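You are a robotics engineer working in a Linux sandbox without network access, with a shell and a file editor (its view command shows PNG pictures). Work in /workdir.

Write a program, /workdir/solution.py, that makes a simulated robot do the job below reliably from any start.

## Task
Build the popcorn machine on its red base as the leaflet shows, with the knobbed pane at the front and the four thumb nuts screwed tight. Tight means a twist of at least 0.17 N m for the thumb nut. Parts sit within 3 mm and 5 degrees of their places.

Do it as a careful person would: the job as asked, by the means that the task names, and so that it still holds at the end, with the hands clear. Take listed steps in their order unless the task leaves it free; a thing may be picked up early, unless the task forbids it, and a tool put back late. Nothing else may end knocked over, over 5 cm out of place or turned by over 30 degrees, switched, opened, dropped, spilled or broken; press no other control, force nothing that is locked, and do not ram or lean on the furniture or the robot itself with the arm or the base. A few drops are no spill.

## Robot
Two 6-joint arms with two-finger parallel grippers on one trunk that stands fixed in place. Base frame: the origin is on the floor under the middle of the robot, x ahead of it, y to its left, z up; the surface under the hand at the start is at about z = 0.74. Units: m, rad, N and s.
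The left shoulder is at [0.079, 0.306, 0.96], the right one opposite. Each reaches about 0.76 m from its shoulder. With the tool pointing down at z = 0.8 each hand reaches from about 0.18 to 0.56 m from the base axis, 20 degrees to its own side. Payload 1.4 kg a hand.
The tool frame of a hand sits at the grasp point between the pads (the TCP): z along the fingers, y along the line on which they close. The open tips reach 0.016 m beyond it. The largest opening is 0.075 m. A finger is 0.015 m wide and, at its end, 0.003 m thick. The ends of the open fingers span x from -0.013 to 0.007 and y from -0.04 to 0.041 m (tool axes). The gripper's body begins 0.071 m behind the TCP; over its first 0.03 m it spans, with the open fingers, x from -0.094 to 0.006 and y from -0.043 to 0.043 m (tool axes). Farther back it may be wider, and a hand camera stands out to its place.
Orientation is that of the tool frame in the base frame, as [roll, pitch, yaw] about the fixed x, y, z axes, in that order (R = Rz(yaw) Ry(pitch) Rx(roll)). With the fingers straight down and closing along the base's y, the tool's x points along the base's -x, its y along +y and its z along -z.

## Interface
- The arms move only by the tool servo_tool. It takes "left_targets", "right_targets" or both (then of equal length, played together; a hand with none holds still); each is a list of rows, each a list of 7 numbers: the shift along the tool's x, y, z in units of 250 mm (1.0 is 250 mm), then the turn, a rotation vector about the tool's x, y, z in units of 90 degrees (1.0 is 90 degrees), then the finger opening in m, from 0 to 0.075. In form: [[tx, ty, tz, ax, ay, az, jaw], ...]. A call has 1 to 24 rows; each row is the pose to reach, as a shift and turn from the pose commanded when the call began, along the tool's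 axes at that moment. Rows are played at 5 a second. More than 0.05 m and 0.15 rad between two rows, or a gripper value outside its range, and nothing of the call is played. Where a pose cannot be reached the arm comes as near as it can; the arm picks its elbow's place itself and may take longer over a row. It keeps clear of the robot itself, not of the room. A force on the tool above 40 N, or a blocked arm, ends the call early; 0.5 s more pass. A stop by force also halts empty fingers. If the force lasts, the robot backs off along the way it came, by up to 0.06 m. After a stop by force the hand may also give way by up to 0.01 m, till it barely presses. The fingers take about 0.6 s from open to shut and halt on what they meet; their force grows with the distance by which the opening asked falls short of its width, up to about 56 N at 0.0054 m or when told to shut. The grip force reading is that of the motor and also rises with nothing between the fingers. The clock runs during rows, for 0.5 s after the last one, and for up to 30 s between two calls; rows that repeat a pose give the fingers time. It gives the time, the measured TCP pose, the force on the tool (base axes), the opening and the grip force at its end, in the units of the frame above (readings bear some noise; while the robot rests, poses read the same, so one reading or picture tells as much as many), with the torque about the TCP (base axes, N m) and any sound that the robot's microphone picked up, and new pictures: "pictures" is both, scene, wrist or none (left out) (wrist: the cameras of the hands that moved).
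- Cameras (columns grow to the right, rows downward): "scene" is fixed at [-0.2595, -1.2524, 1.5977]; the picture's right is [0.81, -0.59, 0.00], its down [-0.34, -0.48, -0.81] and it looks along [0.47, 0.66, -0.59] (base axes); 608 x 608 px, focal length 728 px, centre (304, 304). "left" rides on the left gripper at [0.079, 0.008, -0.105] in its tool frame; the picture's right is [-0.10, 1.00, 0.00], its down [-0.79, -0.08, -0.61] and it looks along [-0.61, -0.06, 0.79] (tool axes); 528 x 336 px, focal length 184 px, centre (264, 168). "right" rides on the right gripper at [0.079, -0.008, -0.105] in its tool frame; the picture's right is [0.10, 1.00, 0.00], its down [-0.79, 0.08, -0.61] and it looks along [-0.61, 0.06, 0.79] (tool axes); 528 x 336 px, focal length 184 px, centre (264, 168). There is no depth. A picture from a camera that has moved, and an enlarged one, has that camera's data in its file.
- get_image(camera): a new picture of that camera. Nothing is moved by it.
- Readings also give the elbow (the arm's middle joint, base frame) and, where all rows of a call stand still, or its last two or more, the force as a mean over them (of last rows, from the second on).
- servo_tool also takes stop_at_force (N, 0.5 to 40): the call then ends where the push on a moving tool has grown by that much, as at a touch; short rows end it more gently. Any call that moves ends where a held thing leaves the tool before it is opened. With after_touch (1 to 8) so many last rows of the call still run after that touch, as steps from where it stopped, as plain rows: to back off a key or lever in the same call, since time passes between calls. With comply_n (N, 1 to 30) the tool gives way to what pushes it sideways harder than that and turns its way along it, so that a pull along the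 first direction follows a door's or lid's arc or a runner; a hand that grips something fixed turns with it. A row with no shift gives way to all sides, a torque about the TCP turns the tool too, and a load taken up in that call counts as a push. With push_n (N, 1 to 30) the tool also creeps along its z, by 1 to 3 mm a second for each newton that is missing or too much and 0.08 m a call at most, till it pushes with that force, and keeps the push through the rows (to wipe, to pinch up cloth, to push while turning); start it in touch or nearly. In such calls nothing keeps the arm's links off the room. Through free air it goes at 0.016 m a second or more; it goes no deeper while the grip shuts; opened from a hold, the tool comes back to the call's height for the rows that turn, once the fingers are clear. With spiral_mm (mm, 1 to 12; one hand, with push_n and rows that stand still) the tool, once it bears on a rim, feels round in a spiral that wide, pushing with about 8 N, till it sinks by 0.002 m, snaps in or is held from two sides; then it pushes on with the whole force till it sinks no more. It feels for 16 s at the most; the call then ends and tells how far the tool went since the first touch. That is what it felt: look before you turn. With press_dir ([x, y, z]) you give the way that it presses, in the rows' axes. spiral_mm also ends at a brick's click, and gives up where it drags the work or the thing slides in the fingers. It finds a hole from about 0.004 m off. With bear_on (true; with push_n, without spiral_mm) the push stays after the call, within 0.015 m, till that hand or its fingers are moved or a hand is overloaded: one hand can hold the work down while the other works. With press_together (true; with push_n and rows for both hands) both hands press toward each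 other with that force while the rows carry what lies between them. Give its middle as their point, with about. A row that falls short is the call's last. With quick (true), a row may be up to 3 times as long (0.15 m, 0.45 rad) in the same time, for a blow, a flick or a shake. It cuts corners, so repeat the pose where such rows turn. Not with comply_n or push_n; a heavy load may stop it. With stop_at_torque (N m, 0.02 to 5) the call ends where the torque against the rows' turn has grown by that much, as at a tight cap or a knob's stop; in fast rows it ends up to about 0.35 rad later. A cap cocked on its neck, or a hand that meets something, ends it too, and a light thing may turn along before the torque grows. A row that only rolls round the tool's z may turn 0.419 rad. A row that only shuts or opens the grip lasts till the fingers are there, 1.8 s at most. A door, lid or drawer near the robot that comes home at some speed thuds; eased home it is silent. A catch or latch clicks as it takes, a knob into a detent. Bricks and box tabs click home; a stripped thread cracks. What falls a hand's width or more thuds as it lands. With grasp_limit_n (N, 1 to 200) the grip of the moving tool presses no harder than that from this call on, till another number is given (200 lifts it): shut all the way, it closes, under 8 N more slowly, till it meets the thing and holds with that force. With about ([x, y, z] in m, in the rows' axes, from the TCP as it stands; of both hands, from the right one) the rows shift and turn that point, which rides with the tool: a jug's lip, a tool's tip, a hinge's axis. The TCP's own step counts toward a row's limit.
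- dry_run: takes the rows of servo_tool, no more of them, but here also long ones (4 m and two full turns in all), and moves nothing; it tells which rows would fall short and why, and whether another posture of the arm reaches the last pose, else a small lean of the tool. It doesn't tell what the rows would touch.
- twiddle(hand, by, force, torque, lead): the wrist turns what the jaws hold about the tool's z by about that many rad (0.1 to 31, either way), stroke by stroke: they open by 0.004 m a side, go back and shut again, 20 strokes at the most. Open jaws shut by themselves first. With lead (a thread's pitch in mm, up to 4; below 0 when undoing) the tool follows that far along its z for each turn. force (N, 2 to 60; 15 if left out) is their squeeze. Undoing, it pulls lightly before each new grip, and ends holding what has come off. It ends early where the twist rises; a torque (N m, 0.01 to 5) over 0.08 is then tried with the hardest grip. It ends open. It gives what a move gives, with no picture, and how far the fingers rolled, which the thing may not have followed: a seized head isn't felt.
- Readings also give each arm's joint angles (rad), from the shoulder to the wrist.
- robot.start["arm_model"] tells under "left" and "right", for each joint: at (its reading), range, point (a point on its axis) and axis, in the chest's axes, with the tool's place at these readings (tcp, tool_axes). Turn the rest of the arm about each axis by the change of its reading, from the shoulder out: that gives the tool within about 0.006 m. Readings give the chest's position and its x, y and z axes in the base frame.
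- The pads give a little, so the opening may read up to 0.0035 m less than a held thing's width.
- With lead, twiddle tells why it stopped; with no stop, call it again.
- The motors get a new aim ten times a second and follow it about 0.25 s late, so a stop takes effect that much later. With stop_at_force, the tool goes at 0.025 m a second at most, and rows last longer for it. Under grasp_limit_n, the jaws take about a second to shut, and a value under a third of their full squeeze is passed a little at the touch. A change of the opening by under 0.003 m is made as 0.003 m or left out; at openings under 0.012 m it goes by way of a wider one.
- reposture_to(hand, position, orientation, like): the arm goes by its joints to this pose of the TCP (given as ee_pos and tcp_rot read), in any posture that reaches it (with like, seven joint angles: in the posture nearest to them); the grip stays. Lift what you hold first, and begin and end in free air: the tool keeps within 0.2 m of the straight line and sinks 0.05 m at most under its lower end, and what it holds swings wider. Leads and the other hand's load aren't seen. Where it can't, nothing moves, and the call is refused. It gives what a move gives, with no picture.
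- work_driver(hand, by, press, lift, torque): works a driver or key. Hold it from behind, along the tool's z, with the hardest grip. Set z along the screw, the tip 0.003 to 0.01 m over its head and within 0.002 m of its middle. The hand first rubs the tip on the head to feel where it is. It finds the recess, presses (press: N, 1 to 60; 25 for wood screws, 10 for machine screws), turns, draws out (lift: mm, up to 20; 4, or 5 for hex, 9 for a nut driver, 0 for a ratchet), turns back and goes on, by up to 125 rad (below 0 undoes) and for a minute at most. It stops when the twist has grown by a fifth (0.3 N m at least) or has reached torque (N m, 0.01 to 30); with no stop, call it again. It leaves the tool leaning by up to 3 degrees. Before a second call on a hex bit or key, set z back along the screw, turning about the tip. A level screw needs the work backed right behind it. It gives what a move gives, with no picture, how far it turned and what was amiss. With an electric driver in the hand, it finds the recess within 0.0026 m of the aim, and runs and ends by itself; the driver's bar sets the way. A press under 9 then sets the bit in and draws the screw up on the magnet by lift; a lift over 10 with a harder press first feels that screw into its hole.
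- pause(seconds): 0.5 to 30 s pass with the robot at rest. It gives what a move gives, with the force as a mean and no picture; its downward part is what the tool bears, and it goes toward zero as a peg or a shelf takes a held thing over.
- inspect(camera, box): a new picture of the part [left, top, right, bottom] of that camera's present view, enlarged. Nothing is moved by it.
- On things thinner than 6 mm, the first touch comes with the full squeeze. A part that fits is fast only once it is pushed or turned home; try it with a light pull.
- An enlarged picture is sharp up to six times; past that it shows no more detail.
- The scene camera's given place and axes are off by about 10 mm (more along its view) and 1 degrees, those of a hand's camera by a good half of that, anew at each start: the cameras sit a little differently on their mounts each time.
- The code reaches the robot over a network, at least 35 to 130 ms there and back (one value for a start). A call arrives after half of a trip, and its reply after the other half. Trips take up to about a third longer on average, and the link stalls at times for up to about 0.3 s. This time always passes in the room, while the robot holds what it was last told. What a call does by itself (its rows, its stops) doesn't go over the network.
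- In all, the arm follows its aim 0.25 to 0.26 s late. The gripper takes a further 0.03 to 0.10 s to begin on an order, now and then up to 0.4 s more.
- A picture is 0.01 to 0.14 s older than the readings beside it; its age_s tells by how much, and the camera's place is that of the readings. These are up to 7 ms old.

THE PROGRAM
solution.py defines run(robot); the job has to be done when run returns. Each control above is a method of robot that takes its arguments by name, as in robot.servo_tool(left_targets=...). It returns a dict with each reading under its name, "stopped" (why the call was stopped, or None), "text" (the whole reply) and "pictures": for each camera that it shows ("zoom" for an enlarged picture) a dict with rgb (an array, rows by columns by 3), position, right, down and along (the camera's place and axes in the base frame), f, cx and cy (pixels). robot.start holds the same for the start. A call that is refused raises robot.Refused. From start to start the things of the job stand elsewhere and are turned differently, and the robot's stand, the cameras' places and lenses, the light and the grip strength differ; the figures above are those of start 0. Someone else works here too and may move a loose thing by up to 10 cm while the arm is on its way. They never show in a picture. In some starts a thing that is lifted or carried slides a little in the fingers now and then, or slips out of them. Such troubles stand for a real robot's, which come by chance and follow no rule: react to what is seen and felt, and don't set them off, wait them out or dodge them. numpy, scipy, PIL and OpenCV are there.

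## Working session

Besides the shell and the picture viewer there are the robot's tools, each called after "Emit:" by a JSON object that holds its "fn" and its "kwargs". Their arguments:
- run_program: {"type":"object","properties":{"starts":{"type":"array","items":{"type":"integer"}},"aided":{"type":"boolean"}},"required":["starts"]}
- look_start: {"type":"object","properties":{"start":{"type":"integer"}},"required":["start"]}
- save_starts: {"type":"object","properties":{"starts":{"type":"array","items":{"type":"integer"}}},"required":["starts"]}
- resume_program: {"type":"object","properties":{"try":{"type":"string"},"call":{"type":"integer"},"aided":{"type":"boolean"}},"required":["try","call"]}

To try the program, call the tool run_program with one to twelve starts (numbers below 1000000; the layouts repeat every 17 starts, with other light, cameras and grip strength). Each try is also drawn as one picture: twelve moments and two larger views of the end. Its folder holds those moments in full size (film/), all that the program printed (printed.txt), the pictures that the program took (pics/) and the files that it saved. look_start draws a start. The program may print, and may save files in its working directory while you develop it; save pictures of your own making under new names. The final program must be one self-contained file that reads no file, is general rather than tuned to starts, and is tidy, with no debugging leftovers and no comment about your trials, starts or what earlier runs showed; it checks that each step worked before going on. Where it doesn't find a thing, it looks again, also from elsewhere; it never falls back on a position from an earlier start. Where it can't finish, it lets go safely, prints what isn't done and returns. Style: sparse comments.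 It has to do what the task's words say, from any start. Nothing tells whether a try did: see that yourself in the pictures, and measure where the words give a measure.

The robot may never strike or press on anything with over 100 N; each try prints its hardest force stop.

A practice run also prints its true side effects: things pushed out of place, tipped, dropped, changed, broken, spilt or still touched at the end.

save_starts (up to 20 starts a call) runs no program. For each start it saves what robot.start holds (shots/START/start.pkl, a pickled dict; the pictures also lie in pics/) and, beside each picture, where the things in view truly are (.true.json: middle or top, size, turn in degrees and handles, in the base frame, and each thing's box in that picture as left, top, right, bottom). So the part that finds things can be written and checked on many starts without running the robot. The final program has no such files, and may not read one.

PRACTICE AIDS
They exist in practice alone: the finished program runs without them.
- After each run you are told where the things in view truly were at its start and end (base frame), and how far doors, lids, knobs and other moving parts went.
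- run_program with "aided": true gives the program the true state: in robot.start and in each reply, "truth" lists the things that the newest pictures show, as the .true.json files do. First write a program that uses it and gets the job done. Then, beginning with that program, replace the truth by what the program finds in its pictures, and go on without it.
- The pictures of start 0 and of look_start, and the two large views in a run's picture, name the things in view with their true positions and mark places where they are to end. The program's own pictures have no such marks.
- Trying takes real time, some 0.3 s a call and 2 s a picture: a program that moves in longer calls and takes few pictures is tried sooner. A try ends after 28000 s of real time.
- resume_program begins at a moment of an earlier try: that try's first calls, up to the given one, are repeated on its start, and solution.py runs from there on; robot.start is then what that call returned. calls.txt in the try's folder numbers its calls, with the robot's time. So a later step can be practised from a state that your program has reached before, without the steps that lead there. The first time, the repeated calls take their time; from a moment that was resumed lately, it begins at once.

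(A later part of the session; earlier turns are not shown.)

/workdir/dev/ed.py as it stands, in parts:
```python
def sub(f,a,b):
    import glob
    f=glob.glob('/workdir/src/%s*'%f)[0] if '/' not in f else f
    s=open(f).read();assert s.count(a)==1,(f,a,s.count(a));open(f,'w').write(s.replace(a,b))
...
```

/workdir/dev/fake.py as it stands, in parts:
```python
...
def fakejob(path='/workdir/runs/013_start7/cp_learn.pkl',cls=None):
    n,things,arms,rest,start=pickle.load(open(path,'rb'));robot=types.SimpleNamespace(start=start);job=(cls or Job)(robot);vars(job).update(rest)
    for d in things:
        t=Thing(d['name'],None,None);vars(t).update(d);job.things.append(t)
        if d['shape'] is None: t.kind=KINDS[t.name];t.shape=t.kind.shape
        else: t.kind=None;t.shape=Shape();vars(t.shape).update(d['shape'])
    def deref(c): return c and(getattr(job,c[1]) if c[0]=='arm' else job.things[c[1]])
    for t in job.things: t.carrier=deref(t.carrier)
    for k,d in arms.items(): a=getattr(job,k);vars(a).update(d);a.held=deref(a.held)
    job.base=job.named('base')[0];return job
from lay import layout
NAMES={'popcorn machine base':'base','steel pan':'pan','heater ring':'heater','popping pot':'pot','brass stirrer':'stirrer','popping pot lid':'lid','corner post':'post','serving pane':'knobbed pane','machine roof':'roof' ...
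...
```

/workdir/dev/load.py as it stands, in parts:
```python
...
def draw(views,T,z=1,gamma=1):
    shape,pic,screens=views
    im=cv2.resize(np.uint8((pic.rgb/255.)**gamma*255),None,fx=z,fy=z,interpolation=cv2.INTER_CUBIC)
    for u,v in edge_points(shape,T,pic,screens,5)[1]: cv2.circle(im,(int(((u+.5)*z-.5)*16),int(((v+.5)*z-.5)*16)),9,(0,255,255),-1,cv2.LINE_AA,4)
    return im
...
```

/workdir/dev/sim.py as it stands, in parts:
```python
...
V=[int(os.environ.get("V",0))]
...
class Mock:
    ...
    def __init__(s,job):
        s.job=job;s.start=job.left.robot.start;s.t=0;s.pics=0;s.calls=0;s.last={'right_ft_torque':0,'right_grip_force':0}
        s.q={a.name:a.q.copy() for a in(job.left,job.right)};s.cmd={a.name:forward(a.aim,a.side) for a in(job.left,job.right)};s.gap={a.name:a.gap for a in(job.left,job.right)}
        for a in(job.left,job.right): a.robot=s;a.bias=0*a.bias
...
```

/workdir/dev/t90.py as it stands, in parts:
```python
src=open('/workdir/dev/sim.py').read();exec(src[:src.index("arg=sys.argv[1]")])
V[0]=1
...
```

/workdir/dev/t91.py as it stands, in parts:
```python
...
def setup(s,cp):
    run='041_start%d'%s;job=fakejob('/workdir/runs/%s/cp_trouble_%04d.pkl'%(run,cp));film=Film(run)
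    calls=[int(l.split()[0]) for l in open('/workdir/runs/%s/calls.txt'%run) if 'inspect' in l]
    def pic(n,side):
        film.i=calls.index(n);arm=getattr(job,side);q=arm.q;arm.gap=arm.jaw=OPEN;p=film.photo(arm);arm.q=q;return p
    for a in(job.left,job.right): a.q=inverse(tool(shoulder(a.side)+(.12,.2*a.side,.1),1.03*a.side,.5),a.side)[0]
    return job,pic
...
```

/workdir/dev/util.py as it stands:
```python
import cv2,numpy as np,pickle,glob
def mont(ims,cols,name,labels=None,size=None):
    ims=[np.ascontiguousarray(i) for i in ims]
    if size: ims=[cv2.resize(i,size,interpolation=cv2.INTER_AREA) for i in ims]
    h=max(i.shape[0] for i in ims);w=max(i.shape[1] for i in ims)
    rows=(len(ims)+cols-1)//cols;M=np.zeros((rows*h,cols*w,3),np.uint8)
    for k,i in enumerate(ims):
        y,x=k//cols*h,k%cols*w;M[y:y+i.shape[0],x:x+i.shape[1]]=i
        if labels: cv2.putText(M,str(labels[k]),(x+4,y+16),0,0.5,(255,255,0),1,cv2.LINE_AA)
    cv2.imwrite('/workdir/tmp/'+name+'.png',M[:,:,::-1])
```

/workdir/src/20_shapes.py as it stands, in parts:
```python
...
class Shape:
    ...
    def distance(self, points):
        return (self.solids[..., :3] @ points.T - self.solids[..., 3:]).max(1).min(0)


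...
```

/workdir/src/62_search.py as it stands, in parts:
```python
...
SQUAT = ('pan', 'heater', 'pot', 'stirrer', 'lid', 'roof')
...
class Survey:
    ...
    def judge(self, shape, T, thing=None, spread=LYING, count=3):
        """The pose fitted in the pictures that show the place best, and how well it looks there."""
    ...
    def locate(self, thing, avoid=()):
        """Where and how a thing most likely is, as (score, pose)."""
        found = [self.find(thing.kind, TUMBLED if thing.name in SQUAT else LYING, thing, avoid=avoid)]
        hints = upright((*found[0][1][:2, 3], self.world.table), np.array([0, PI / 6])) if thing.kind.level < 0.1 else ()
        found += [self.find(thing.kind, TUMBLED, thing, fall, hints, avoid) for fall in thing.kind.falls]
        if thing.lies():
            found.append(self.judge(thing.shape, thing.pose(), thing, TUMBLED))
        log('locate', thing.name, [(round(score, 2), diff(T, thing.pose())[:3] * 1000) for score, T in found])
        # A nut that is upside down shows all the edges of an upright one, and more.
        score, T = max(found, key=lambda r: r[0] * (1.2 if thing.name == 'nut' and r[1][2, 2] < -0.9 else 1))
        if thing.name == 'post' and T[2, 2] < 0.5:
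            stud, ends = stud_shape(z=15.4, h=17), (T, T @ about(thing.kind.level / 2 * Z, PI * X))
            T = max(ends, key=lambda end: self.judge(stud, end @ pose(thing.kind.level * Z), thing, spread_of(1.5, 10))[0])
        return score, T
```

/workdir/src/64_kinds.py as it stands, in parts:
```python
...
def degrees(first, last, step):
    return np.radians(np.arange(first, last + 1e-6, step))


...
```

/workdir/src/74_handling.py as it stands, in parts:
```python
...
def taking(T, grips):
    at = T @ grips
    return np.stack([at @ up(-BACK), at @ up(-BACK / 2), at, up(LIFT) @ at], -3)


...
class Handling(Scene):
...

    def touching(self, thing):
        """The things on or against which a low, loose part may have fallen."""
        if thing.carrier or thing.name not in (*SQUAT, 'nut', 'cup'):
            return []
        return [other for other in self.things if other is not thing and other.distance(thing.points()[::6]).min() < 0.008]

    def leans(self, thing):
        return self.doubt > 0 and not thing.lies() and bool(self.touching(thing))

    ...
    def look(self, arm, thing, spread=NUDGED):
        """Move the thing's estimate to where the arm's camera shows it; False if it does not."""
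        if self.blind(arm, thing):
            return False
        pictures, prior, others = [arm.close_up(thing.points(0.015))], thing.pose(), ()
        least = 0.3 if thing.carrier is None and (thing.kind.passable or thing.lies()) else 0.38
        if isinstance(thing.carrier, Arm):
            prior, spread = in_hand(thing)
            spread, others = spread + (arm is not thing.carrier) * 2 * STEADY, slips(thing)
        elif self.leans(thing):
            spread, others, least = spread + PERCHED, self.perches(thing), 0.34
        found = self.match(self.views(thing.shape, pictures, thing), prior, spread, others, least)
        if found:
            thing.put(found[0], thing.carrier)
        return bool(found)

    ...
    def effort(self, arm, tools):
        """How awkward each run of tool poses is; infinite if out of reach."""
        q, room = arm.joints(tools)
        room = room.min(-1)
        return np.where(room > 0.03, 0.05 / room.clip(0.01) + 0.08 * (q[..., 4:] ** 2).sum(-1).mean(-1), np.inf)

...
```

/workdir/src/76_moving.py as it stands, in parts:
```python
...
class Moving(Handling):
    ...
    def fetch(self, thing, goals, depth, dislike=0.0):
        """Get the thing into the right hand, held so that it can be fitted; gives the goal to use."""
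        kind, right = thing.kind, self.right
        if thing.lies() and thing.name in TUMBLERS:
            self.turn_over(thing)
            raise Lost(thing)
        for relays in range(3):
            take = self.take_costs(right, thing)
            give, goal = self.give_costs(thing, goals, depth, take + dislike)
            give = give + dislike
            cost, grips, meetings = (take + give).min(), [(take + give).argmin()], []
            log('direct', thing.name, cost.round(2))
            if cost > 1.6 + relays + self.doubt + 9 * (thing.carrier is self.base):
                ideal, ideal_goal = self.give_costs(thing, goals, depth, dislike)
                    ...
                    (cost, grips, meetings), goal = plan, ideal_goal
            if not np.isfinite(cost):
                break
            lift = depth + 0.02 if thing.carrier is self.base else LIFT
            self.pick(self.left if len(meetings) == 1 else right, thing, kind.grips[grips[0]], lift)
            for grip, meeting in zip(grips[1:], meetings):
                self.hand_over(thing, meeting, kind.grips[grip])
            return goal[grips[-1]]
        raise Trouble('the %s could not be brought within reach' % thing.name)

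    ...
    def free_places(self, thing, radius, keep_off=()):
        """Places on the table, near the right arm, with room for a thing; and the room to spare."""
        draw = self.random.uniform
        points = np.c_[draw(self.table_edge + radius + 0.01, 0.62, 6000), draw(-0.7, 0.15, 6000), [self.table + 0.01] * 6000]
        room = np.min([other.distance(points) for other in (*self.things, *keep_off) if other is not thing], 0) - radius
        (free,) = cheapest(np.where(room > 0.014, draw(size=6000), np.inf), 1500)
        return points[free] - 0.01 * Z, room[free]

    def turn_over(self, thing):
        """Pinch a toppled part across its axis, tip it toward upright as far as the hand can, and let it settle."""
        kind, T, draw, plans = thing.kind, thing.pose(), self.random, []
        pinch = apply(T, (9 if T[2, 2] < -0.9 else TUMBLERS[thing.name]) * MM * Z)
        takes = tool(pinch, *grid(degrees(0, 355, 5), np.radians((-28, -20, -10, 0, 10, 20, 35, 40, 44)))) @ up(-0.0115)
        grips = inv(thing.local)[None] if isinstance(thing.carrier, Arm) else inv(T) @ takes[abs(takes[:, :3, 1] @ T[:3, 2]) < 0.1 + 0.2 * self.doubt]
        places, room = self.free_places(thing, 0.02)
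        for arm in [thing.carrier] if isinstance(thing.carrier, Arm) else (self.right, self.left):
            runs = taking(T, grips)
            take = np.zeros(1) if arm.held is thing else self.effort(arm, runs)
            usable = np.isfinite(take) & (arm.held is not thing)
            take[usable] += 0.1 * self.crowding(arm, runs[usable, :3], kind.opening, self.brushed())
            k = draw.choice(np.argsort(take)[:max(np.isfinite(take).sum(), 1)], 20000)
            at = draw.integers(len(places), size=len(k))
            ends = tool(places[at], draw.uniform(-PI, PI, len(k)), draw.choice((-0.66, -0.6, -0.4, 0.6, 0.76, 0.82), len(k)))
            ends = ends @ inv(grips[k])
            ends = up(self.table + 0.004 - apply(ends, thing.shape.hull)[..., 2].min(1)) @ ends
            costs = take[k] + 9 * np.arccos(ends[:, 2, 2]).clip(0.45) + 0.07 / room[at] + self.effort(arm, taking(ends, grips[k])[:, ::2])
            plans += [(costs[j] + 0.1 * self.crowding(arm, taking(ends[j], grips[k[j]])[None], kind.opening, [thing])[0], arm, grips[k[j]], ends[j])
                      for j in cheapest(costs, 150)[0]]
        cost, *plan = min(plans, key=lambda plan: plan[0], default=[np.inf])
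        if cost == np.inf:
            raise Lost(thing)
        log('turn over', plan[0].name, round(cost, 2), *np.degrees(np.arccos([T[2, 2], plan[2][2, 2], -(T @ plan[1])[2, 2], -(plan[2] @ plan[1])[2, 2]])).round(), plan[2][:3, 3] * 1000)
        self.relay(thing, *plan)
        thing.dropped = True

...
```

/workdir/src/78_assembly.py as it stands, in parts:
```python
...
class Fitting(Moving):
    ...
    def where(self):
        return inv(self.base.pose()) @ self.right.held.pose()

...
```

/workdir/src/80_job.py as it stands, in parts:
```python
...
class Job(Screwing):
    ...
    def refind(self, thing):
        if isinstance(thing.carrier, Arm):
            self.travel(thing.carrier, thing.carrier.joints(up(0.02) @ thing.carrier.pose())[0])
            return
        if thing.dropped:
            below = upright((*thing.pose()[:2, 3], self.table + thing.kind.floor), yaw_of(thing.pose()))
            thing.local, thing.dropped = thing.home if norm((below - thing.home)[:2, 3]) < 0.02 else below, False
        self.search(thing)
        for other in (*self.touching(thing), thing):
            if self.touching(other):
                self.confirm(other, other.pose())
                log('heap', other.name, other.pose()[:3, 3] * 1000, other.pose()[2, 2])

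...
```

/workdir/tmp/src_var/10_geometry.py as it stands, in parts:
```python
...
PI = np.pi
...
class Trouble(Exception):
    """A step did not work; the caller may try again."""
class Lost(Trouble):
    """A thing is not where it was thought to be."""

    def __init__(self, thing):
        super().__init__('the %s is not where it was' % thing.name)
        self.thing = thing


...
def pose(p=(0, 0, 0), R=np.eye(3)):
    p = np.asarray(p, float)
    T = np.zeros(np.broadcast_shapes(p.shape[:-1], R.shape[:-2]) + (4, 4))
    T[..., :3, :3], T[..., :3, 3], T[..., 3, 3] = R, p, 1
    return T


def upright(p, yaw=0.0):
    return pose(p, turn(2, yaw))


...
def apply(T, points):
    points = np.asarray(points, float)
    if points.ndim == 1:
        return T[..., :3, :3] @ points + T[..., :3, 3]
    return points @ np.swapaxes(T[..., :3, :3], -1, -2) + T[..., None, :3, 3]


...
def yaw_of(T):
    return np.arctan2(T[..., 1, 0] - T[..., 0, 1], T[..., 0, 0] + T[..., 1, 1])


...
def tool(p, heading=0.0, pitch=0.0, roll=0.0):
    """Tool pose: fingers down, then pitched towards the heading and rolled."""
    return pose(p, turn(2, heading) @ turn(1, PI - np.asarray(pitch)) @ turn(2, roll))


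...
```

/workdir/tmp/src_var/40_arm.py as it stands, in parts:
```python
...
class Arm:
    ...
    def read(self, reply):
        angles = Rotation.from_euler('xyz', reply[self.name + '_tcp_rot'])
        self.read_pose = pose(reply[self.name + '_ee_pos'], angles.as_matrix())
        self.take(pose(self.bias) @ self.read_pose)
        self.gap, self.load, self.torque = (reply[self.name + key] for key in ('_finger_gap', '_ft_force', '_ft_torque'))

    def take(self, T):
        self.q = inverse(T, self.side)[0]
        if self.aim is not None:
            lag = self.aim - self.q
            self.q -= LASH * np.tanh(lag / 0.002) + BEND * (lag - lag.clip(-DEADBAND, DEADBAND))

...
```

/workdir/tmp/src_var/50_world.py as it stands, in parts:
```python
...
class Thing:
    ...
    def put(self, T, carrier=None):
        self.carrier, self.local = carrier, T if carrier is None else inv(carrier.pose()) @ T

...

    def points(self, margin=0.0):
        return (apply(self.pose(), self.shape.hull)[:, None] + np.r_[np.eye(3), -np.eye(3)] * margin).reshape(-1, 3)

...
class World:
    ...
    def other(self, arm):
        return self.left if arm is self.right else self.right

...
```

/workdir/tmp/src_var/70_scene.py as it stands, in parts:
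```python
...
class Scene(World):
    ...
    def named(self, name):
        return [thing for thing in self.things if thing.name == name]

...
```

View /workdir/tmp/x.png

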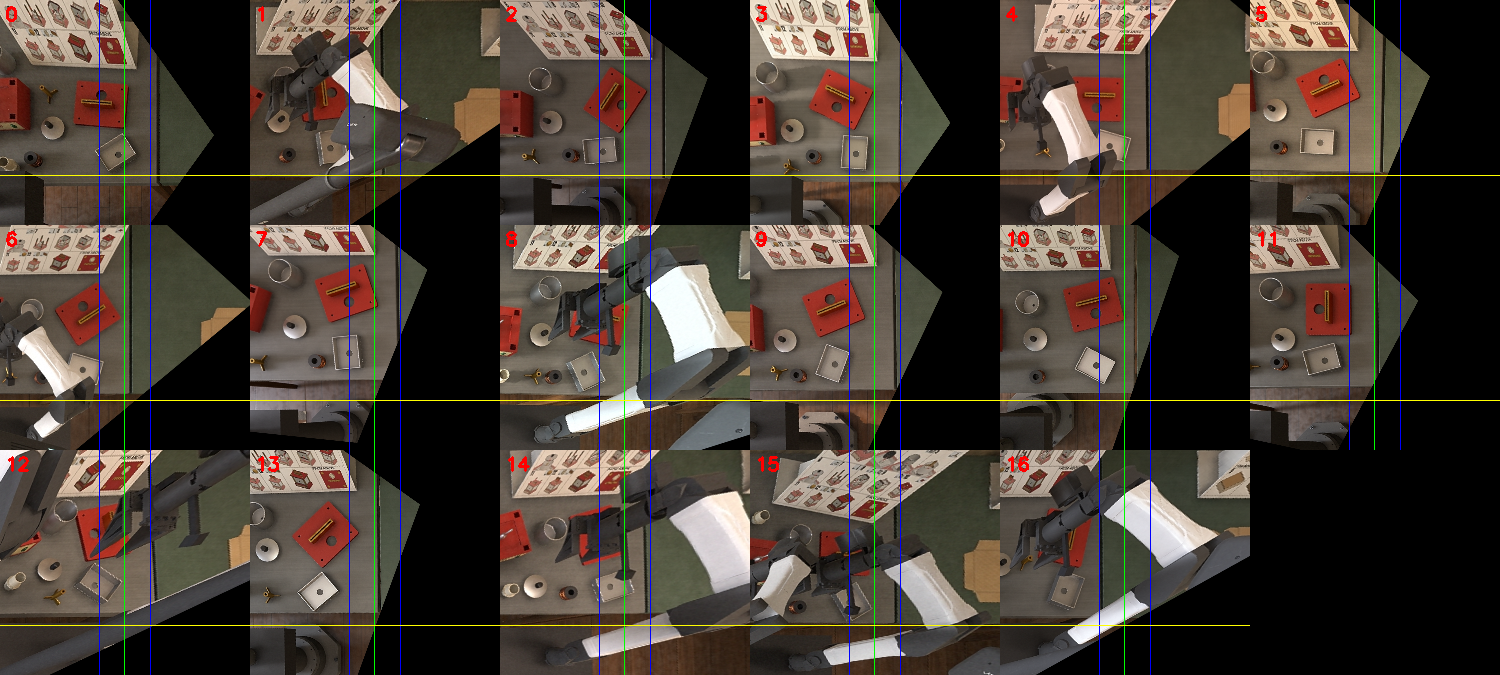

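```bash
cd /workdir && cp -r src src_bak18 && cat dev/sim.py; cat dev/ed.py; grep -n "table_edge" src/*.py dev/*.py | cut -c1-170; grep -h "relay" runs/040*/log.txt | cut -c1-70 | sort -k3,3 | head -70; nproc
```

```text
# smoke test on a kinematic mock: python dev/sim.py CHECKPOINT [first step]
exec(open('/workdir/dev/fake.py').read())
import traceback,os
np.set_printoptions(precision=1)
V=[int(os.environ.get("V",0))]
def log(*a):
    if V[0] or str(a[0]).split()[0] in('TROUBLE','pass','relay','direct','strokes','drag') and a[0]!='drag': print('   ',*a,flush=True)
def seen(*a): pass
def shot(*a): pass
def probe(*a): pass
def where_from(job):
    tb=traceback.extract_tb(sys.exc_info()[2]);return '>'.join(f.name for f in tb)+':%d'%tb[-1].lineno
class Spy: n=0
class Mock:
    class Refused(Exception): pass
    def __init__(s,job):
        s.job=job;s.start=job.left.robot.start;s.t=0;s.pics=0;s.calls=0;s.last={'right_ft_torque':0,'right_grip_force':0}
        s.q={a.name:a.q.copy() for a in(job.left,job.right)};s.cmd={a.name:forward(a.aim,a.side) for a in(job.left,job.right)};s.gap={a.name:a.gap for a in(job.left,job.right)}
        for a in(job.left,job.right): a.robot=s;a.bias=0*a.bias
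    def reply(s):
        s.calls+=1;out={'stopped':None}
        for n,side in(('left',1),('right',-1)):
            T=forward(s.q[n],side);out.update({n+'_ee_pos':T[:3,3],n+'_tcp_rot':Rotation.from_matrix(T[:3,:3]).as_euler('xyz'),n+'_finger_gap':s.gap[n],n+'_ft_force':[0,0,0],n+'_ft_torque':[0,0,getattr(s,'tz',0)]})
        return out
    def servo_tool(s,left_targets=None,right_targets=None,**o):
        n='left' if left_targets else 'right';arm=getattr(s.job,n);rows=np.array(left_targets or right_targets);assert len(rows)<=24
        prev=np.eye(4)
        for r in rows:
            D=pose(r[:3]*.25,matrix(r[3:6]*PI/2));d=diff(D,prev);prev=D
            if norm(d[:3])>.05*(3 if o.get('quick') else 1) or norm(d[3:])>.15*(3 if o.get('quick') else 1): raise s.Refused('step')
            T=s.cmd[n]@D;a=inverse(T,arm.side)[0];s.q[n]=s.q[n].clip(a-DEADBAND,a+DEADBAND)
        s.cmd[n]=T;s.t+=len(rows)*.2+.6
        if rows[-1,6]>0: s.gap[n]=rows[-1,6]
        elif not arm.held: s.gap[n]=min((t for t in s.job.things if t.kind),key=lambda t:t.distance(apply(arm.pose(),[(0,0,.012)]))[0]).kind.width
        return s.reply()
    def reposture_to(s,hand,position,orientation,like):
        s.cmd[hand]=pose(position,Rotation.from_euler('xyz',orientation).as_matrix());return s.reply()
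    def get_image(s,camera,key=None):
        s.pics+=1;arm=getattr(s.job,camera);T=forward(s.q[camera],arm.side)@arm.given_mount
        return {'pictures':{key or camera:dict(s.start['pictures'][camera],position=T[:3,3],right=T[:3,0],down=T[:3,1],along=T[:3,2])}}
    def inspect(s,camera,box): return s.get_image(camera,'zoom')
class Test(Job):
    k=0
    def match(s,views,prior,spread,others=(),least=0): return prior,.7,np.diag([1e7]*3+[1e4]*3),np.zeros(6)
    def bear(s,poses,force=0*Z,at=0*Z): Job.bear(s,poses)
    def drag(s,grip,path): s.base.put(path[-1])
    def misfit(s,*a): Job.misfit(s,*a);return 0
    def pinch(s,*a): s.k+=1;s.right.robot.tz=.5*(s.k>3);Job.pinch(s,*a)
    def tighten(s,*a): s.k=0;Job.tighten(s,*a)
    def settle(s,T,d): Job.settle(s,T,d+.004);Job.settle(s,T,d);return True
    def catch(s,*a): Job.catch(s,*a);return True
    def on_stud(s,*a): Job.on_stud(s,*a);return True
    def lodge(s,*a): Job.lodge(s,*a);return True
    def let_go(s,arm,carrier=None,**k):
        th=arm.held;Job.let_go(s,arm,carrier,**k)
    def install(s,thing,goal,depth):
        Job.install(s,thing,goal,depth);thing.local=thing.goal
arg=sys.argv[1]
job=fakeworld(int(arg)) if arg.isdigit() else fakejob('/workdir/runs/'+arg)
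job.drags=int(os.environ.get("DRAGS",0));job.__class__=Test;m=Mock(job);job.mates=[];job.doubt=0
for t in job.things:
    t.goal=t.home=t.local;t.dropped=False
done=sum(t.fitted for t in job.things);first=int(sys.argv[2]) if len(sys.argv)>2 else 0
for k,step in enumerate(job.steps()):
    if k<done: continue
    if k<first:
        t=min((t for t in job.named(step[0]) if not t.fitted),key=lambda t:t.pose()[0,3]);t.carrier=job.base;t.local=t.goal=upright(np.array(step[1])*MM,step[2]);t.fitted=True;continue
    t0,s0,p0,c0=time.time(),m.t,m.pics,m.calls
    try: job.step(*step)
    except Trouble as e: print('FAILED',e);break
    print(k,step[0],'cpu %.0f sim %.0f pics %d calls %d'%(time.time()-t0,m.t-s0,m.pics-p0,m.calls-c0),flush=True)
job.withdraw()
def sub(f,a,b):
    import glob
    f=glob.glob('/workdir/src/%s*'%f)[0] if '/' not in f else f
    s=open(f).read();assert s.count(a)==1,(f,a,s.count(a));open(f,'w').write(s.replace(a,b))
def cut(f,a,b,new):
    """replace from the start of a up to the start of b"""
    import glob
    f=glob.glob('/workdir/src/%s*'%f)[0] if '/' not in f else f
    s=open(f).read();assert s.count(a)==1,(f,a,s.count(a));i=s.index(a);j=s.index(b,i+1) if b else len(s);open(f,'w').write(s[:i]+new+s[j:])
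src/70_scene.py:153:        self.table_edge = min(apply(part.pose(), part.shape.hull)[:, 0].min() for part in parts) - 0.01
src/76_moving.py:133:        points = np.c_[draw(self.table_edge + radius + 0.01, 0.62, 6000), draw(-0.7, 0.15, 6000), [self.table + 0.01] * 6000]
src/76_moving.py:208:                       (self.table_edge + 0.115 - T[..., 0, 3]) / 0.045, (0.21 - lane) / 0.04], 0)
src/76_moving.py:240:        costs += 0.5 * self.effort(arm, paths[:, ::3] @ grips[:, None]) + 20 * (self.table_edge + 0.07 - paths[..., 0, 3].min(1)).clip(0)
dev/_w.py:23:            if room.min()>.05 and here[0,3]+way[0]>s.table_edge+.05 and s.clearance(arm,q[0],thing.kind.opening,load=(thing,thing.local))[0]>.012: break
dev/e1.py:8:        self.table_edge = min(apply(part.pose(), part.shape.hull)[:, 0].min() for part in parts) - 0.01
dev/fake.py:26:            job.table_edge=c[0]-.138
dev/replay.py:47:        pickle.dump(([{k:getattr(a,k) for k in('offset','mount','give','shift','grey')} for a in(job.left,job.right)],[(t.name,t.local,None if t.kind els
dev/t26.py:12:    cv2.polylines(im,[px(np.array([(job.table_edge,.5),(job.table_edge,-.9)]))],False,(99,99,99),1)
dev/t38.py:11:    print(k,round(job.table_edge*1000),[((t.pose()[:2,3]*1000).round().tolist(),round(min(job.take_costs(a,t).min() for a in(job.left,job.right)),1)) for t 
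dev/t43.py:9:    print(r[9:],'%.0fs'%(time.time()-t0),' '.join('%s %d'%(a[1][:3],a[2]*100) for a in LOG if a[0]=='stock'),[a[1:] for a in LOG if a[0]=='leaflet'],'edge %.
dev/w_learn.py:2:    robot=Spy(robot);t0=time.time();job=Scene(robot);job.learn();save(job,'learn');log('real',time.time()-t0,'table',job.table,job.table_edge)
dev/w_low.py:23:            if room.min()>.05 and here[0,3]+way[0]>s.table_edge+.05 and s.clearance(arm,q[0],thing.kind.opening,load=(thing,thing.local))[0]>.012: break
dev/w_mix.py:23:            if room.min()>.05 and here[0,3]+way[0]>s.table_edge+.05 and s.clearance(arm,q[0],thing.kind.opening,load=(thing,thing.local))[0]>.012: break
[219] relay cup right 0.67 [ 276.4 -540.6  738.9] [ 0.  0. 44.] [ 0.1 
[362] relay cup right 0.68 [ 303.7 -514.6  738.4] [ 0.  0. 44.] [ 0.1 
[383] relay cup right 0.67 [ 295.  -530.1  738.6] [ 0.  0. 44.] [ 0.2 
[564] relay cup right 0.69 [ 337.3 -473.1  738.8] [ 0.  0. 44.] [ 0.2 
[578] relay cup right 0.67 [ 326.2 -454.9  738.9] [ 0.  0. 44.] [ 0.1 
[258] relay lid right 0.88 [ 300.9 -621.1  739.4] [ 0.  0. 31.] [ 0.2 
[1030] relay nut right 1.51 [ 370.5 -487.   738.7] [ 0.   0.  19.5] [ 
[1560] relay nut left 1.7 [331.5 -82.8 739.4] [-3.6  2.1 19.5] [ 0.4 -
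[1594] relay nut right 1.85 [ 517.2 -432.3  738.9] [-4.6 -4.6 19.5] [ 
[1736] relay nut left 1.46 [286.5  85.2 739.4] [ 0.   0.  19.5] [ 0. -
[1759] relay nut left 1.81 [507.5  34.7 738.9] [-1.9  0.  19.5] [ 0.3 
[1918] relay nut left 1.76 [471.5 -14.7 738.9] [-1.9  0.5 19.5] [ 0.3 
[260] relay nut right 1.1 [ 378.1 -402.   738.9] [ 0.   0.  19.5] [ 0.
[1026] relay post left 1.23 [ 336.8 -201.5  738. ] [  0.   0. 130.] [-
[405] relay post left 1.24 [282.8   5.3 738.4] [  0.   0. 130.] [-0.  
[415] relay post left 1.3 [ 273.7 -157.1  738.5] [  0.   0. 130.] [-0.
[447] relay post left 1.32 [473.8  49.8 738.9] [  0.   0. 130.] [-0.  
[481] relay post left 1.18 [362.9 -59.4 739.4] [  0.   0. 130.] [-0.  
[481] relay post left 1.19 [280.9 -11.6 738.4] [  0.   0. 130.] [-0.  
[483] relay post left 1.12 [ 272.  -126.2  738.6] [  0.   0. 130.] [-0
[495] relay post left 1.17 [ 279.1 -150.1  738.5] [  0.   0. 130.] [-0
[498] relay post left 1.18 [ 377.5 -108.9  738.5] [  0.   0. 130.] [-0
[513] relay post left 1.17 [ 266.9 -171.   738.9] [  0.   0. 130.] [-0
[516] relay post left 1.21 [222.4 -41.4 738.6] [  0.   0. 130.] [-0.  
[546] relay post left 1.1 [ 315.6 -111.9  739.4] [  0.   0. 130.] [-0.
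[552] relay post left 1.13 [274.5 -91.3 738.6] [  0.   0. 130.] [-0.  
[561] relay post left 1.17 [ 281.6 -140.4  738.5] [  0.   0. 130.] [-0
[564] relay post left 1.14 [ 277.2 -175.3  738.4] [  0.   0. 130.] [-0
[564] relay post left 1.16 [ 285.3 -131.8  738.4] [  0.   0. 130.] [-0
[565] relay post left 1.19 [ 367.3 -103.   738.5] [  0.   0. 130.] [-0
[582] relay post left 1.23 [ 301.2 -188.   738.9] [  0.   0. 130.] [-0
[595] relay post left 1.21 [ 315.2 -164.8  738.7] [  0.   0. 130.] [-0
[599] relay post left 1.29 [223.  -71.8 738.6] [  0.   0. 130.] [-0.  
[614] relay post left 1.11 [ 302.5 -122.6  739.4] [  0.   0. 130.] [-0
[619] relay post left 1.32 [272.1 -20.6 738.9] [  0.   0. 130.] [-0.  
[624] relay post left 1.21 [ 272.4 -132.9  738.6] [  0.   0. 130.] [-0
[637] relay post left 1.23 [ 370.1 -109.4  738.5] [  0.   0. 130.] [-0
[639] relay post left 1.21 [ 282.2 -140.4  738.5] [  0.   0. 130.] [-0
[641] relay post left 1.18 [ 271.3 -151.7  738.4] [  0.   0. 130.] [-0
[652] relay post left 1.23 [ 306.1 -236.1  738.9] [  0.   0. 130.] [-0
[670] relay post left 1.16 [251.4  72.5 738.8] [  0.   0. 130.] [-0.  
[687] relay post left 5.34 [432.5 -21.1 748.4] [ 0.   9.4 13.4] [-0.  
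[693] relay post left 1.23 [314.9  -4.2 738.9] [  0.   0. 130.] [-0.  
[700] relay post left 1.18 [ 319.5 -123.5  739.4] [  0.   0. 130.] [-0
[712] relay post right 4.0 [487.3 -26.2 748.4] [  0.    9.5 120. ] [-0
[734] relay post right 3.7 [478.2 -78.9 738.4] [  0.    8.9 103.2] [-0
[740] relay post left 1.23 [ 250.5 -153.7  738.8] [  0.   0. 130.] [-0
[758] relay post left 1.17 [267.8 -34.9 738.9] [  0.   0. 130.] [-0.  
[810] relay post left 1.3 [ 431.  -103.6  738. ] [  0.   0. 130.] [-0.
[817] relay post left 1.29 [ 257.7 -154.2  738.8] [  0.   0. 130.] [-0
[834] relay post left 1.3 [ 283.6 -279.2  738.9] [  0.   0. 130.] [-0.
[882] relay post left 1.19 [ 333.3 -175.   738. ] [  0.   0. 130.] [-0
[956] relay post left 1.2 [ 333.6 -182.6  738. ] [  0.   0. 130.] [-0.
[249] relay pot right 2.14 [ 289.7 -683.9  738.7] [-41.1  11.   48. ] 
[1033] relay roof right 2.58 [ 396.4 -655.4  738.5] [  0. -10.  27.] [
[1068] relay roof right 2.74 [ 389.4 -612.4  738.5] [ 20. -10.  27.] [
[1185] relay roof right 2.24 [494.7 -89.2 739.4] [  0. -10.  27.] [ 0.
[1202] relay roof right 2.38 [ 386.3 -655.1  739.4] [  0. -10.  27.] [
[1301] relay roof right 2.26 [ 538.3 -287.2  738.9] [  0. -10.  27.] [
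[1569] relay roof right 2.51 [ 589.2 -212.7  738. ] [  0. -10.  27.] [
[384] relay roof right 2.09 [ 339.8 -556.1  738.6] [  0. -10.  27.] [-
[384] relay roof right 2.37 [ 383.9 -665.6  738.4] [  0. -10.  27.] [ 
[604] relay roof right 2.51 [ 465.1 -675.   738.8] [  0. -10.  27.] [-
[961] relay roof right 2.49 [ 378.2 -622.   738.7] [  0. -10.  27.] [ 
[984] relay roof right 2.42 [ 392.2 -586.4  738.5] [  0. -10.  27.] [ 
[245] relay stirrer right 1.33 [ 288.6 -499.8  738.6] [ 0.  0. 29.] [-
[275] relay stirrer right 0.96 [ 427.7 -627.7  739.4] [-1.   1.7 29. ]
[1048] TROUBLE the nut is not where it was persist>install>fetch>relay
[1053] TROUBLE the roof is not where it was persist>install>fetch>rela
[1193] TROUBLE the roof is not where it was persist>install>fetch>rela
2
```

```bash
cd /workdir && for d in runs/040_start* runs/03[3-6]_start*; do s=${d##*start}; [ -f $d/log.txt ] && grep -h "relay \(roof\|pot\|lid\|pan\)" $d/log.txt | cut -c1-52 | sed "s/^/${d:5} L$((s%17)) /"; done; ls runs | tail -40 | tr '\n' ' '; sed -n 1,12p src/70_scene.py >/dev/null; grep -n "def roof_shape" -A8 src/20_shapes.py
```

```text
040_start101 L16 [1301] relay roof right 2.26 [ 538.3 -287.2  738.9] 
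040_start203 L16 [258] relay lid right 0.88 [ 300.9 -621.1  739.4] [ 
040_start203 L16 [1185] relay roof right 2.24 [494.7 -89.2 739.4] [  
040_start203 L16 [1202] relay roof right 2.38 [ 386.3 -655.1  739.4] 
040_start204 L0 [249] relay pot right 2.14 [ 289.7 -683.9  738.7] [-
040_start204 L0 [961] relay roof right 2.49 [ 378.2 -622.   738.7] [
040_start207 L3 [384] relay roof right 2.09 [ 339.8 -556.1  738.6] [
040_start209 L5 [984] relay roof right 2.42 [ 392.2 -586.4  738.5] [
040_start210 L6 [384] relay roof right 2.37 [ 383.9 -665.6  738.4] [
040_start211 L7 [1569] relay roof right 2.51 [ 589.2 -212.7  738. ] 
040_start212 L8 [604] relay roof right 2.51 [ 465.1 -675.   738.8] [
040_start213 L9 [1033] relay roof right 2.58 [ 396.4 -655.4  738.5] 
040_start213 L9 [1068] relay roof right 2.74 [ 389.4 -612.4  738.5] 
036_start39 L5 [1197] relay roof right 2.45 [ 454.1 -542.   738.5] 
036_start42 L8 [388] relay roof right 2.44 [ 439.5 -659.3  738.7] [
036_start50 L16 [202] relay lid right 0.87 [ 326.3 -509.9  738.9] [ 
036_start50 L16 [1114] relay roof right 2.27 [ 447.  -561.   738.9] 
036_start57 L6 [353] relay roof right 2.52 [ 398.8 -647.4  738.5] [
036_start60 L9 [970] relay roof right 2.56 [ 421.1 -572.3  738.6] [
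036_start61 L10 [396] relay roof right 2.0 [ 404.5 -658.5  738.8] [ 
036_start64 L13 [438] relay roof right 2.48 [ 548.8 -153.8  738.5] [
036_start66 L15 [1149] relay roof right 2.43 [ 325.4 -673.4  737.9] 
036_start68 L0 [216] relay pot right 2.04 [ 268.6 -697.4  738.7] [-
036_start68 L0 [930] relay roof right 2.52 [ 366.4 -684.7  738.7] [
037_start108 037_start109 037_start110 037_start111 040_start101 040_start203 040_start204 040_start205 040_start206 040_start207 040_start208 040_start209 040_start210 040_start211 040_start212 040_start213 041_start205 041_start211 041_start212 041_start214 041_start215 041_start216 041_start217 041_start218 041_start219 041_start220 041_start221 041_start222 042_start205 042_start211 042_start212 042_start214 042_start215 042_start216 042_start217 042_start218 042_start219 042_start220 042_start221 042_start222 156:def roof_shape(a=202, b=172, t=8, hole=8):
157-    shape = Shape(2 * PI).block(a, b, 0, t).ring(42, t, (0, 36))
158-    for z, i in itertools.product((0, t), (-1, 1)):
159-        shape.path([(i * a / 2, 9 - b / 2, z), (i * a / 2, b / 2 - 9, z)])
160-        shape.path([(9 - a / 2, i * b / 2, z), (a / 2 - 9, i * b / 2, z)])
161-    for at in SOCKETS:
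162-        shape.ring(hole, t, at)
163-    shape.box(118, 16, t, 28, (0, -10)).rect(111, 5, 28, (0, -10)).paint('gold', grid((-45, -15, 15, 45), (-15, -5), [28]).T)
164-    return shape.paint('red', grid((-85, -45, 45, 85), (-75, -45, 45, 75), [t]).T)
```

```bash
cd /workdir/dev && cat > e_fix43.py <<'E'
from ed import *
sub('10_',"""    def __init__(self, thing):
        super().__init__('the %s is not where it was' % thing.name)""","""    def __init__(self, thing, sign='is not where it was'):
        super().__init__('the %s %s' % (thing.name, sign))""")
sub('76_',"raise Trouble('the %s could not be brought within reach' % thing.name)","raise Lost(thing, 'could not be brought within reach')")
sub('76_',"""            self.turn_over(thing)
            raise Lost(thing)""","""            self.turn_over(thing)
            raise Lost(thing, 'had toppled')""")
sub('76_',"""        if cost == np.inf:
            raise Lost(thing)""","""        if cost == np.inf:
            raise Lost(thing, 'cannot be pinched as it lies')""")
sub('70_',"""        self.table_edge = min(apply(part.pose(), part.shape.hull)[:, 0].min() for part in parts) - 0.01
""","""        self.table_edge, self.table_side = np.concatenate([part.points() for part in parts])[:, :2].min(0) - (0.01, 0)
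""")
sub('76_',"""        draw = self.random.uniform
        points = np.c_[draw(self.table_edge + radius + 0.01, 0.62, 6000), draw(-0.7, 0.15, 6000), [self.table + 0.01] * 6000]""",
"""        draw, side = self.random.uniform, max(self.table_side - radius / 2, -0.7)
        points = np.c_[draw(self.table_edge + radius + 0.01, 0.62, 6000), draw(side, 0.15, 6000), [self.table + 0.01] * 6000]""")
sub('50_',"""    def points(self, margin=0.0):""","""    def standing(self, T, table):
        return upright((*T[:2, 3], table + self.kind.floor), yaw_of(T))

    def points(self, margin=0.0):""")
sub('80_',"""below = upright((*thing.pose()[:2, 3], self.table + thing.kind.floor), yaw_of(thing.pose()))""","""below = thing.standing(thing.pose(), self.table)""")
sub('74_',"""    def touching(self, thing):
        \"\"\"The things on or against which a low, loose part may have fallen.\"\"\"
        if thing.carrier or thing.name not in (*SQUAT, 'nut', 'cup'):
            return []
        return [other for other in self.things if other is not thing and other.distance(thing.points()[::6]).min() < 0.008]
""","""    def touching(self, thing, T=None):
        \"\"\"The things on or against which a low, loose part may have fallen.\"\"\"
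        if thing.carrier or thing.name not in (*SQUAT, 'nut', 'cup'):
            return []
        points = apply(thing.pose() if T is None else T, thing.shape.hull)
        return [other for other in self.things if other is not thing and other.distance(points).min() < 0.008]
""")
sub('62_',"""        if thing.name == 'post' and T[2, 2] < 0.5:""","""        if thing.name in SQUAT and T[2, 2] > 0.95 and not self.world.touching(thing, T):
            T = self.judge(thing.shape, thing.standing(T, self.world.table), thing)[1]
        if thing.name == 'post' and T[2, 2] < 0.5:""")
sub('74_',"""        if found:
            thing.put(found[0], thing.carrier)
        return bool(found)""","""        if found and self.leans(thing) and apply(found[0], thing.shape.hull)[:, 2].min() < self.table - 0.007:
            return False
        if found:
            thing.put(found[0], thing.carrier)
        return bool(found)""")
sub('76_',"""draw.choice((-0.66, -0.6, -0.4, 0.6, 0.76, 0.82), len(k)))""","""draw.choice((-0.66, -0.6, -0.4, 0.1, 0.6, 0.76, 0.82), len(k)))""")
sub('76_',"""            costs = take[k] + 9 * np.arccos(ends[:, 2, 2]).clip(0.45) + 0.07 / room[at] + self.effort(arm, taking(ends, grips[k])[:, ::2])
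""","""            tilt = np.arccos(ends[:, 2, 2].clip(-1, 1))
            # What will not stand up at one go is laid down so that the next pinch can come from its top.
            again = self.effort(self.right, tool(places[at] + 0.03 * Z, np.arctan2(-ends[:, 1, 2], -ends[:, 0, 2]), 0.75)[:, None])
            costs = 9 * tilt.clip(0.45, 0.8) + np.where(tilt > 0.8, 2 + 2 * again + 9 * (tilt - 2.1).clip(0), 0)
            costs += take[k] + 0.07 / room[at] + self.effort(arm, taking(ends, grips[k])[:, ::2])
""")
sub('/workdir/dev/fake.py',"""    job.base=job.named('base')[0];return job
from lay""","""    if not hasattr(job,'table_side'): job.table_side=min(-.56,min(t.points()[:,1].min() for t in job.things if t.kind and not t.fitted))
    job.base=job.named('base')[0];return job
from lay""")
sub('/workdir/dev/fake.py',"""    job.base=job.named('base')[0];return job
def loadfit""","""    job.table_side=min(t.points()[:,1].min() for t in job.things if t.kind)
    job.base=job.named('base')[0];return job
def loadfit""")
E
python e_fix43.py && cd .. && cat dev/load.py && grep -n "def save" -A14 dev/*.py | head -40 | cut -c1-260
cat > dev/t92.py <<'E'
src=open('/workdir/dev/sim.py').read();exec(src[:src.index("arg=sys.argv[1]")])
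V[0]=1
for run,cp,name in(('042_start220',501,'stirrer'),('042_start220',538,'stirrer'),('042_start220',631,'stirrer'),('042_start220',711,'stirrer')):
    job=fakejob('/workdir/runs/%s/cp_trouble_%04d.pkl'%(run,cp));job.__class__=Test;m=Mock(job);job.mates=[];job.doubt=.4;th=job.named(name)[0]
    def fall(T):
        a=T[:3,2];return upright((*T[:2,3],job.table),np.arctan2(a[1],a[0])+PI/2)@th.kind.falls[0]
    for k in range(4):
        th.put(fall(th.pose()));print(cp,'lies',th.pose()[:3,3]*1000,np.degrees(np.arctan2(*th.pose()[1::-1,2])).round())
        V[0]=0;_l=log;log=lambda *a:print('    ',*a) if a[0]=='turn over' else None
        job.turn_over(th);log=_l
        if th.pose()[2,2]>.7: print('  upright');break
E
python dev/t92.py
```

```text
import glob,sys,pickle
sys.path.insert(0,'/workdir/dev')
for _f in sorted(glob.glob('/workdir/src/*.py')): exec(compile(open(_f).read(),_f,'exec'))
np.set_printoptions(precision=3,suppress=True,linewidth=200)
from util import mont
import inspect as _insp
def defaults(f): return {k:v.default for k,v in _insp.signature(f).parameters.items() if v.default is not _insp._empty and not isinstance(v.default,bool)}
def draw(views,T,z=1,gamma=1):
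    shape,pic,screens=views
    im=cv2.resize(np.uint8((pic.rgb/255.)**gamma*255),None,fx=z,fy=z,interpolation=cv2.INTER_CUBIC)
    for u,v in edge_points(shape,T,pic,screens,5)[1]: cv2.circle(im,(int(((u+.5)*z-.5)*16),int(((v+.5)*z-.5)*16)),9,(0,255,255),-1,cv2.LINE_AA,4)
    return im
def fitdims(make,par,obs,R=(8,5,3,3),free=None,sd=3.):
    """obs: [T, [(kwargs,picture,screens)], spread]"""
    par=dict(par);keys=free or list(par);T0=[o[0].copy() for o in obs];n=len(keys)
    for reach in R:
        B=[];cache={}
        for m,(T,views,spread) in enumerate(obs):
            for kw,p,sc in views:
                key=str(kw)
                if key not in cache: cache[key]=[make(**kw,**par)]+[make(**kw,**{**par,k:par[k]+.1}) for k in keys]
                sh,*alt=cache[key];pts,px,nr=edge_points(sh,T,p,sc,3)
                if not len(pts): continue
                eye=apply(inv(T),p.T[:3,3]);S=sh.segments(eye);L=apply(inv(T),pts);D=S[:,1]-S[:,0]
                t=np.clip(((L[:,None]-S[:,0])*D).sum(2)/((D*D).sum(1)+1e-18),0,1);i=norm(S[:,0]+t[...,None]*D-L[:,None],axis=2).argmin(1);t=t[np.arange(len(i)),i][:,None]
                J=np.zeros((len(pts),n+6*len(obs)));J[:,n+6*m:n+6*m+6]=edge_jacobian(p,T,pts,nr)
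                for k,a in enumerate(alt):
                    A=a.segments(eye)[i];J[:,k]=((p.project(apply(T,A[:,0]+t*(A[:,1]-A[:,0])))-px)*nr).sum(1)/.1
                B.append((J,*edge_candidates(p,px,nr,reach+2)))
        J,C,Q=map(np.concatenate,zip(*B));d=np.zeros(J.shape[1])
        P=np.diag(np.concatenate([[sd]*n]+[o[2] for o in obs])**-2.);e=np.concatenate([[0]*n]+[diff(a,o[0]) for a,o in zip(T0,obs)])
        for sig in np.geomspace(reach/2,max(reach/6,.6),10):
            r,w=soft_match(C-(J@d)[:,None],Q,sig);H=J.T@(J*w[:,None])+P;d+=np.linalg.solve(H,J.T@(w*r)+P@(e-d))
        for k,key in enumerate(keys): par[key]+=d[k]
        for m,o in enumerate(obs): o[0]=nudge(o[0],d[n+6*m:n+6*m+6])
    s=np.sqrt(np.diag(np.linalg.inv(H)))
    print(', '.join('%s=%.2f(%.2f)'%(k,par[k],x) for k,x in zip(keys,s)))
    return par
dev/harness.py:35:def save(job,tag):
dev/harness.py-36-    def ref(c): return None if c is None else ('arm',c.name) if isinstance(c,Arm) else ('thing',job.things.index(c))
dev/harness.py-37-    things=[dict({k:v for k,v in vars(t).items() if k not in('shape','kind','carrier')},carrier=ref(t.carrier),shape=None if t.kind else vars(t.shape)) for t in job.things]
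dev/harness.py-38-    arms={a.name:dict({k:v for k,v in vars(a).items() if k not in('robot','held')},held=ref(a.held)) for a in(job.left,job.right)}
dev/harness.py-39-    rest={k:v for k,v in vars(job).items() if k not in('things','left','right','body','base','robot','mates')}
dev/harness.py-40-    pickle.dump((Spy.n,things,arms,rest,job.left.robot.start),open('cp_%s.pkl'%tag,'wb'));log('CHECKPOINT',tag,'time %.0f'%job.left.robot.last['time'])
dev/harness.py-41-def restore(cls,robot,path):
dev/harness.py-42-    n,things,arms,rest,start=pickle.load(open(path,'rb'));Spy.n=n;robot.start=start;job=cls(robot);vars(job).update(rest)
dev/harness.py-43-    for d in things:
dev/harness.py-44-        t=Thing(d['name'],None,None);vars(t).update(d);job.things.append(t)
dev/harness.py-45-        if d['shape'] is None: t.kind=KINDS[t.name];t.shape=t.kind.shape
dev/harness.py-46-        else: t.kind=None;t.shape=Shape();vars(t.shape).update(d['shape'])
dev/harness.py-47-    def deref(c): return c and(getattr(job,c[1]) if c[0]=='arm' else job.things[c[1]])
dev/harness.py-48-    for t in job.things: t.carrier=deref(t.carrier)
dev/harness.py-49-    for k,d in arms.items(): a=getattr(job,k);vars(a).update(d);a.held=deref(a.held)
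501 lies [486.  -74.1 760.6] -2.0
     turn over left 10.31 113.0 113.0 44.0 44.0 [343.  -55.  764.9]
501 lies [344.2 -39.5 760.6] -112.0
     turn over right 5.81 113.0 31.0 44.0 38.0 [447.1 -69.7 754.3]
  upright
538 lies [469.9 -90.4 760.6] 9.0
     turn over left 10.37 113.0 113.0 44.0 44.0 [372.8 -61.9 764.8]
538 lies [373.3 -46.6 760.6] -107.0
     turn over right 5.79 113.0 31.0 44.0 38.0 [325.6 -89.1 754.7]
  upright
631 lies [427.4 -98.1 760.6] 30.0
     turn over left 10.56 113.0 113.0 44.0 44.0 [362.9 -57.1 764.8]
631 lies [365.6 -42.7 760.6] -114.0
     turn over right 5.77 113.0 31.0 44.0 38.0 [309.6 -87.9 753.8]
  upright
711 lies [482.8 -99.1 760.6] 53.0
     turn over right 10.96 113.0 117.0 10.0 6.0 [351.8 -74.5 766.6]
711 lies [346.1 -63.6 760.6] -76.0
     turn over right 6.12 113.0 32.0 44.0 38.0 [362.8 -59.5 756.4]
  upright
```

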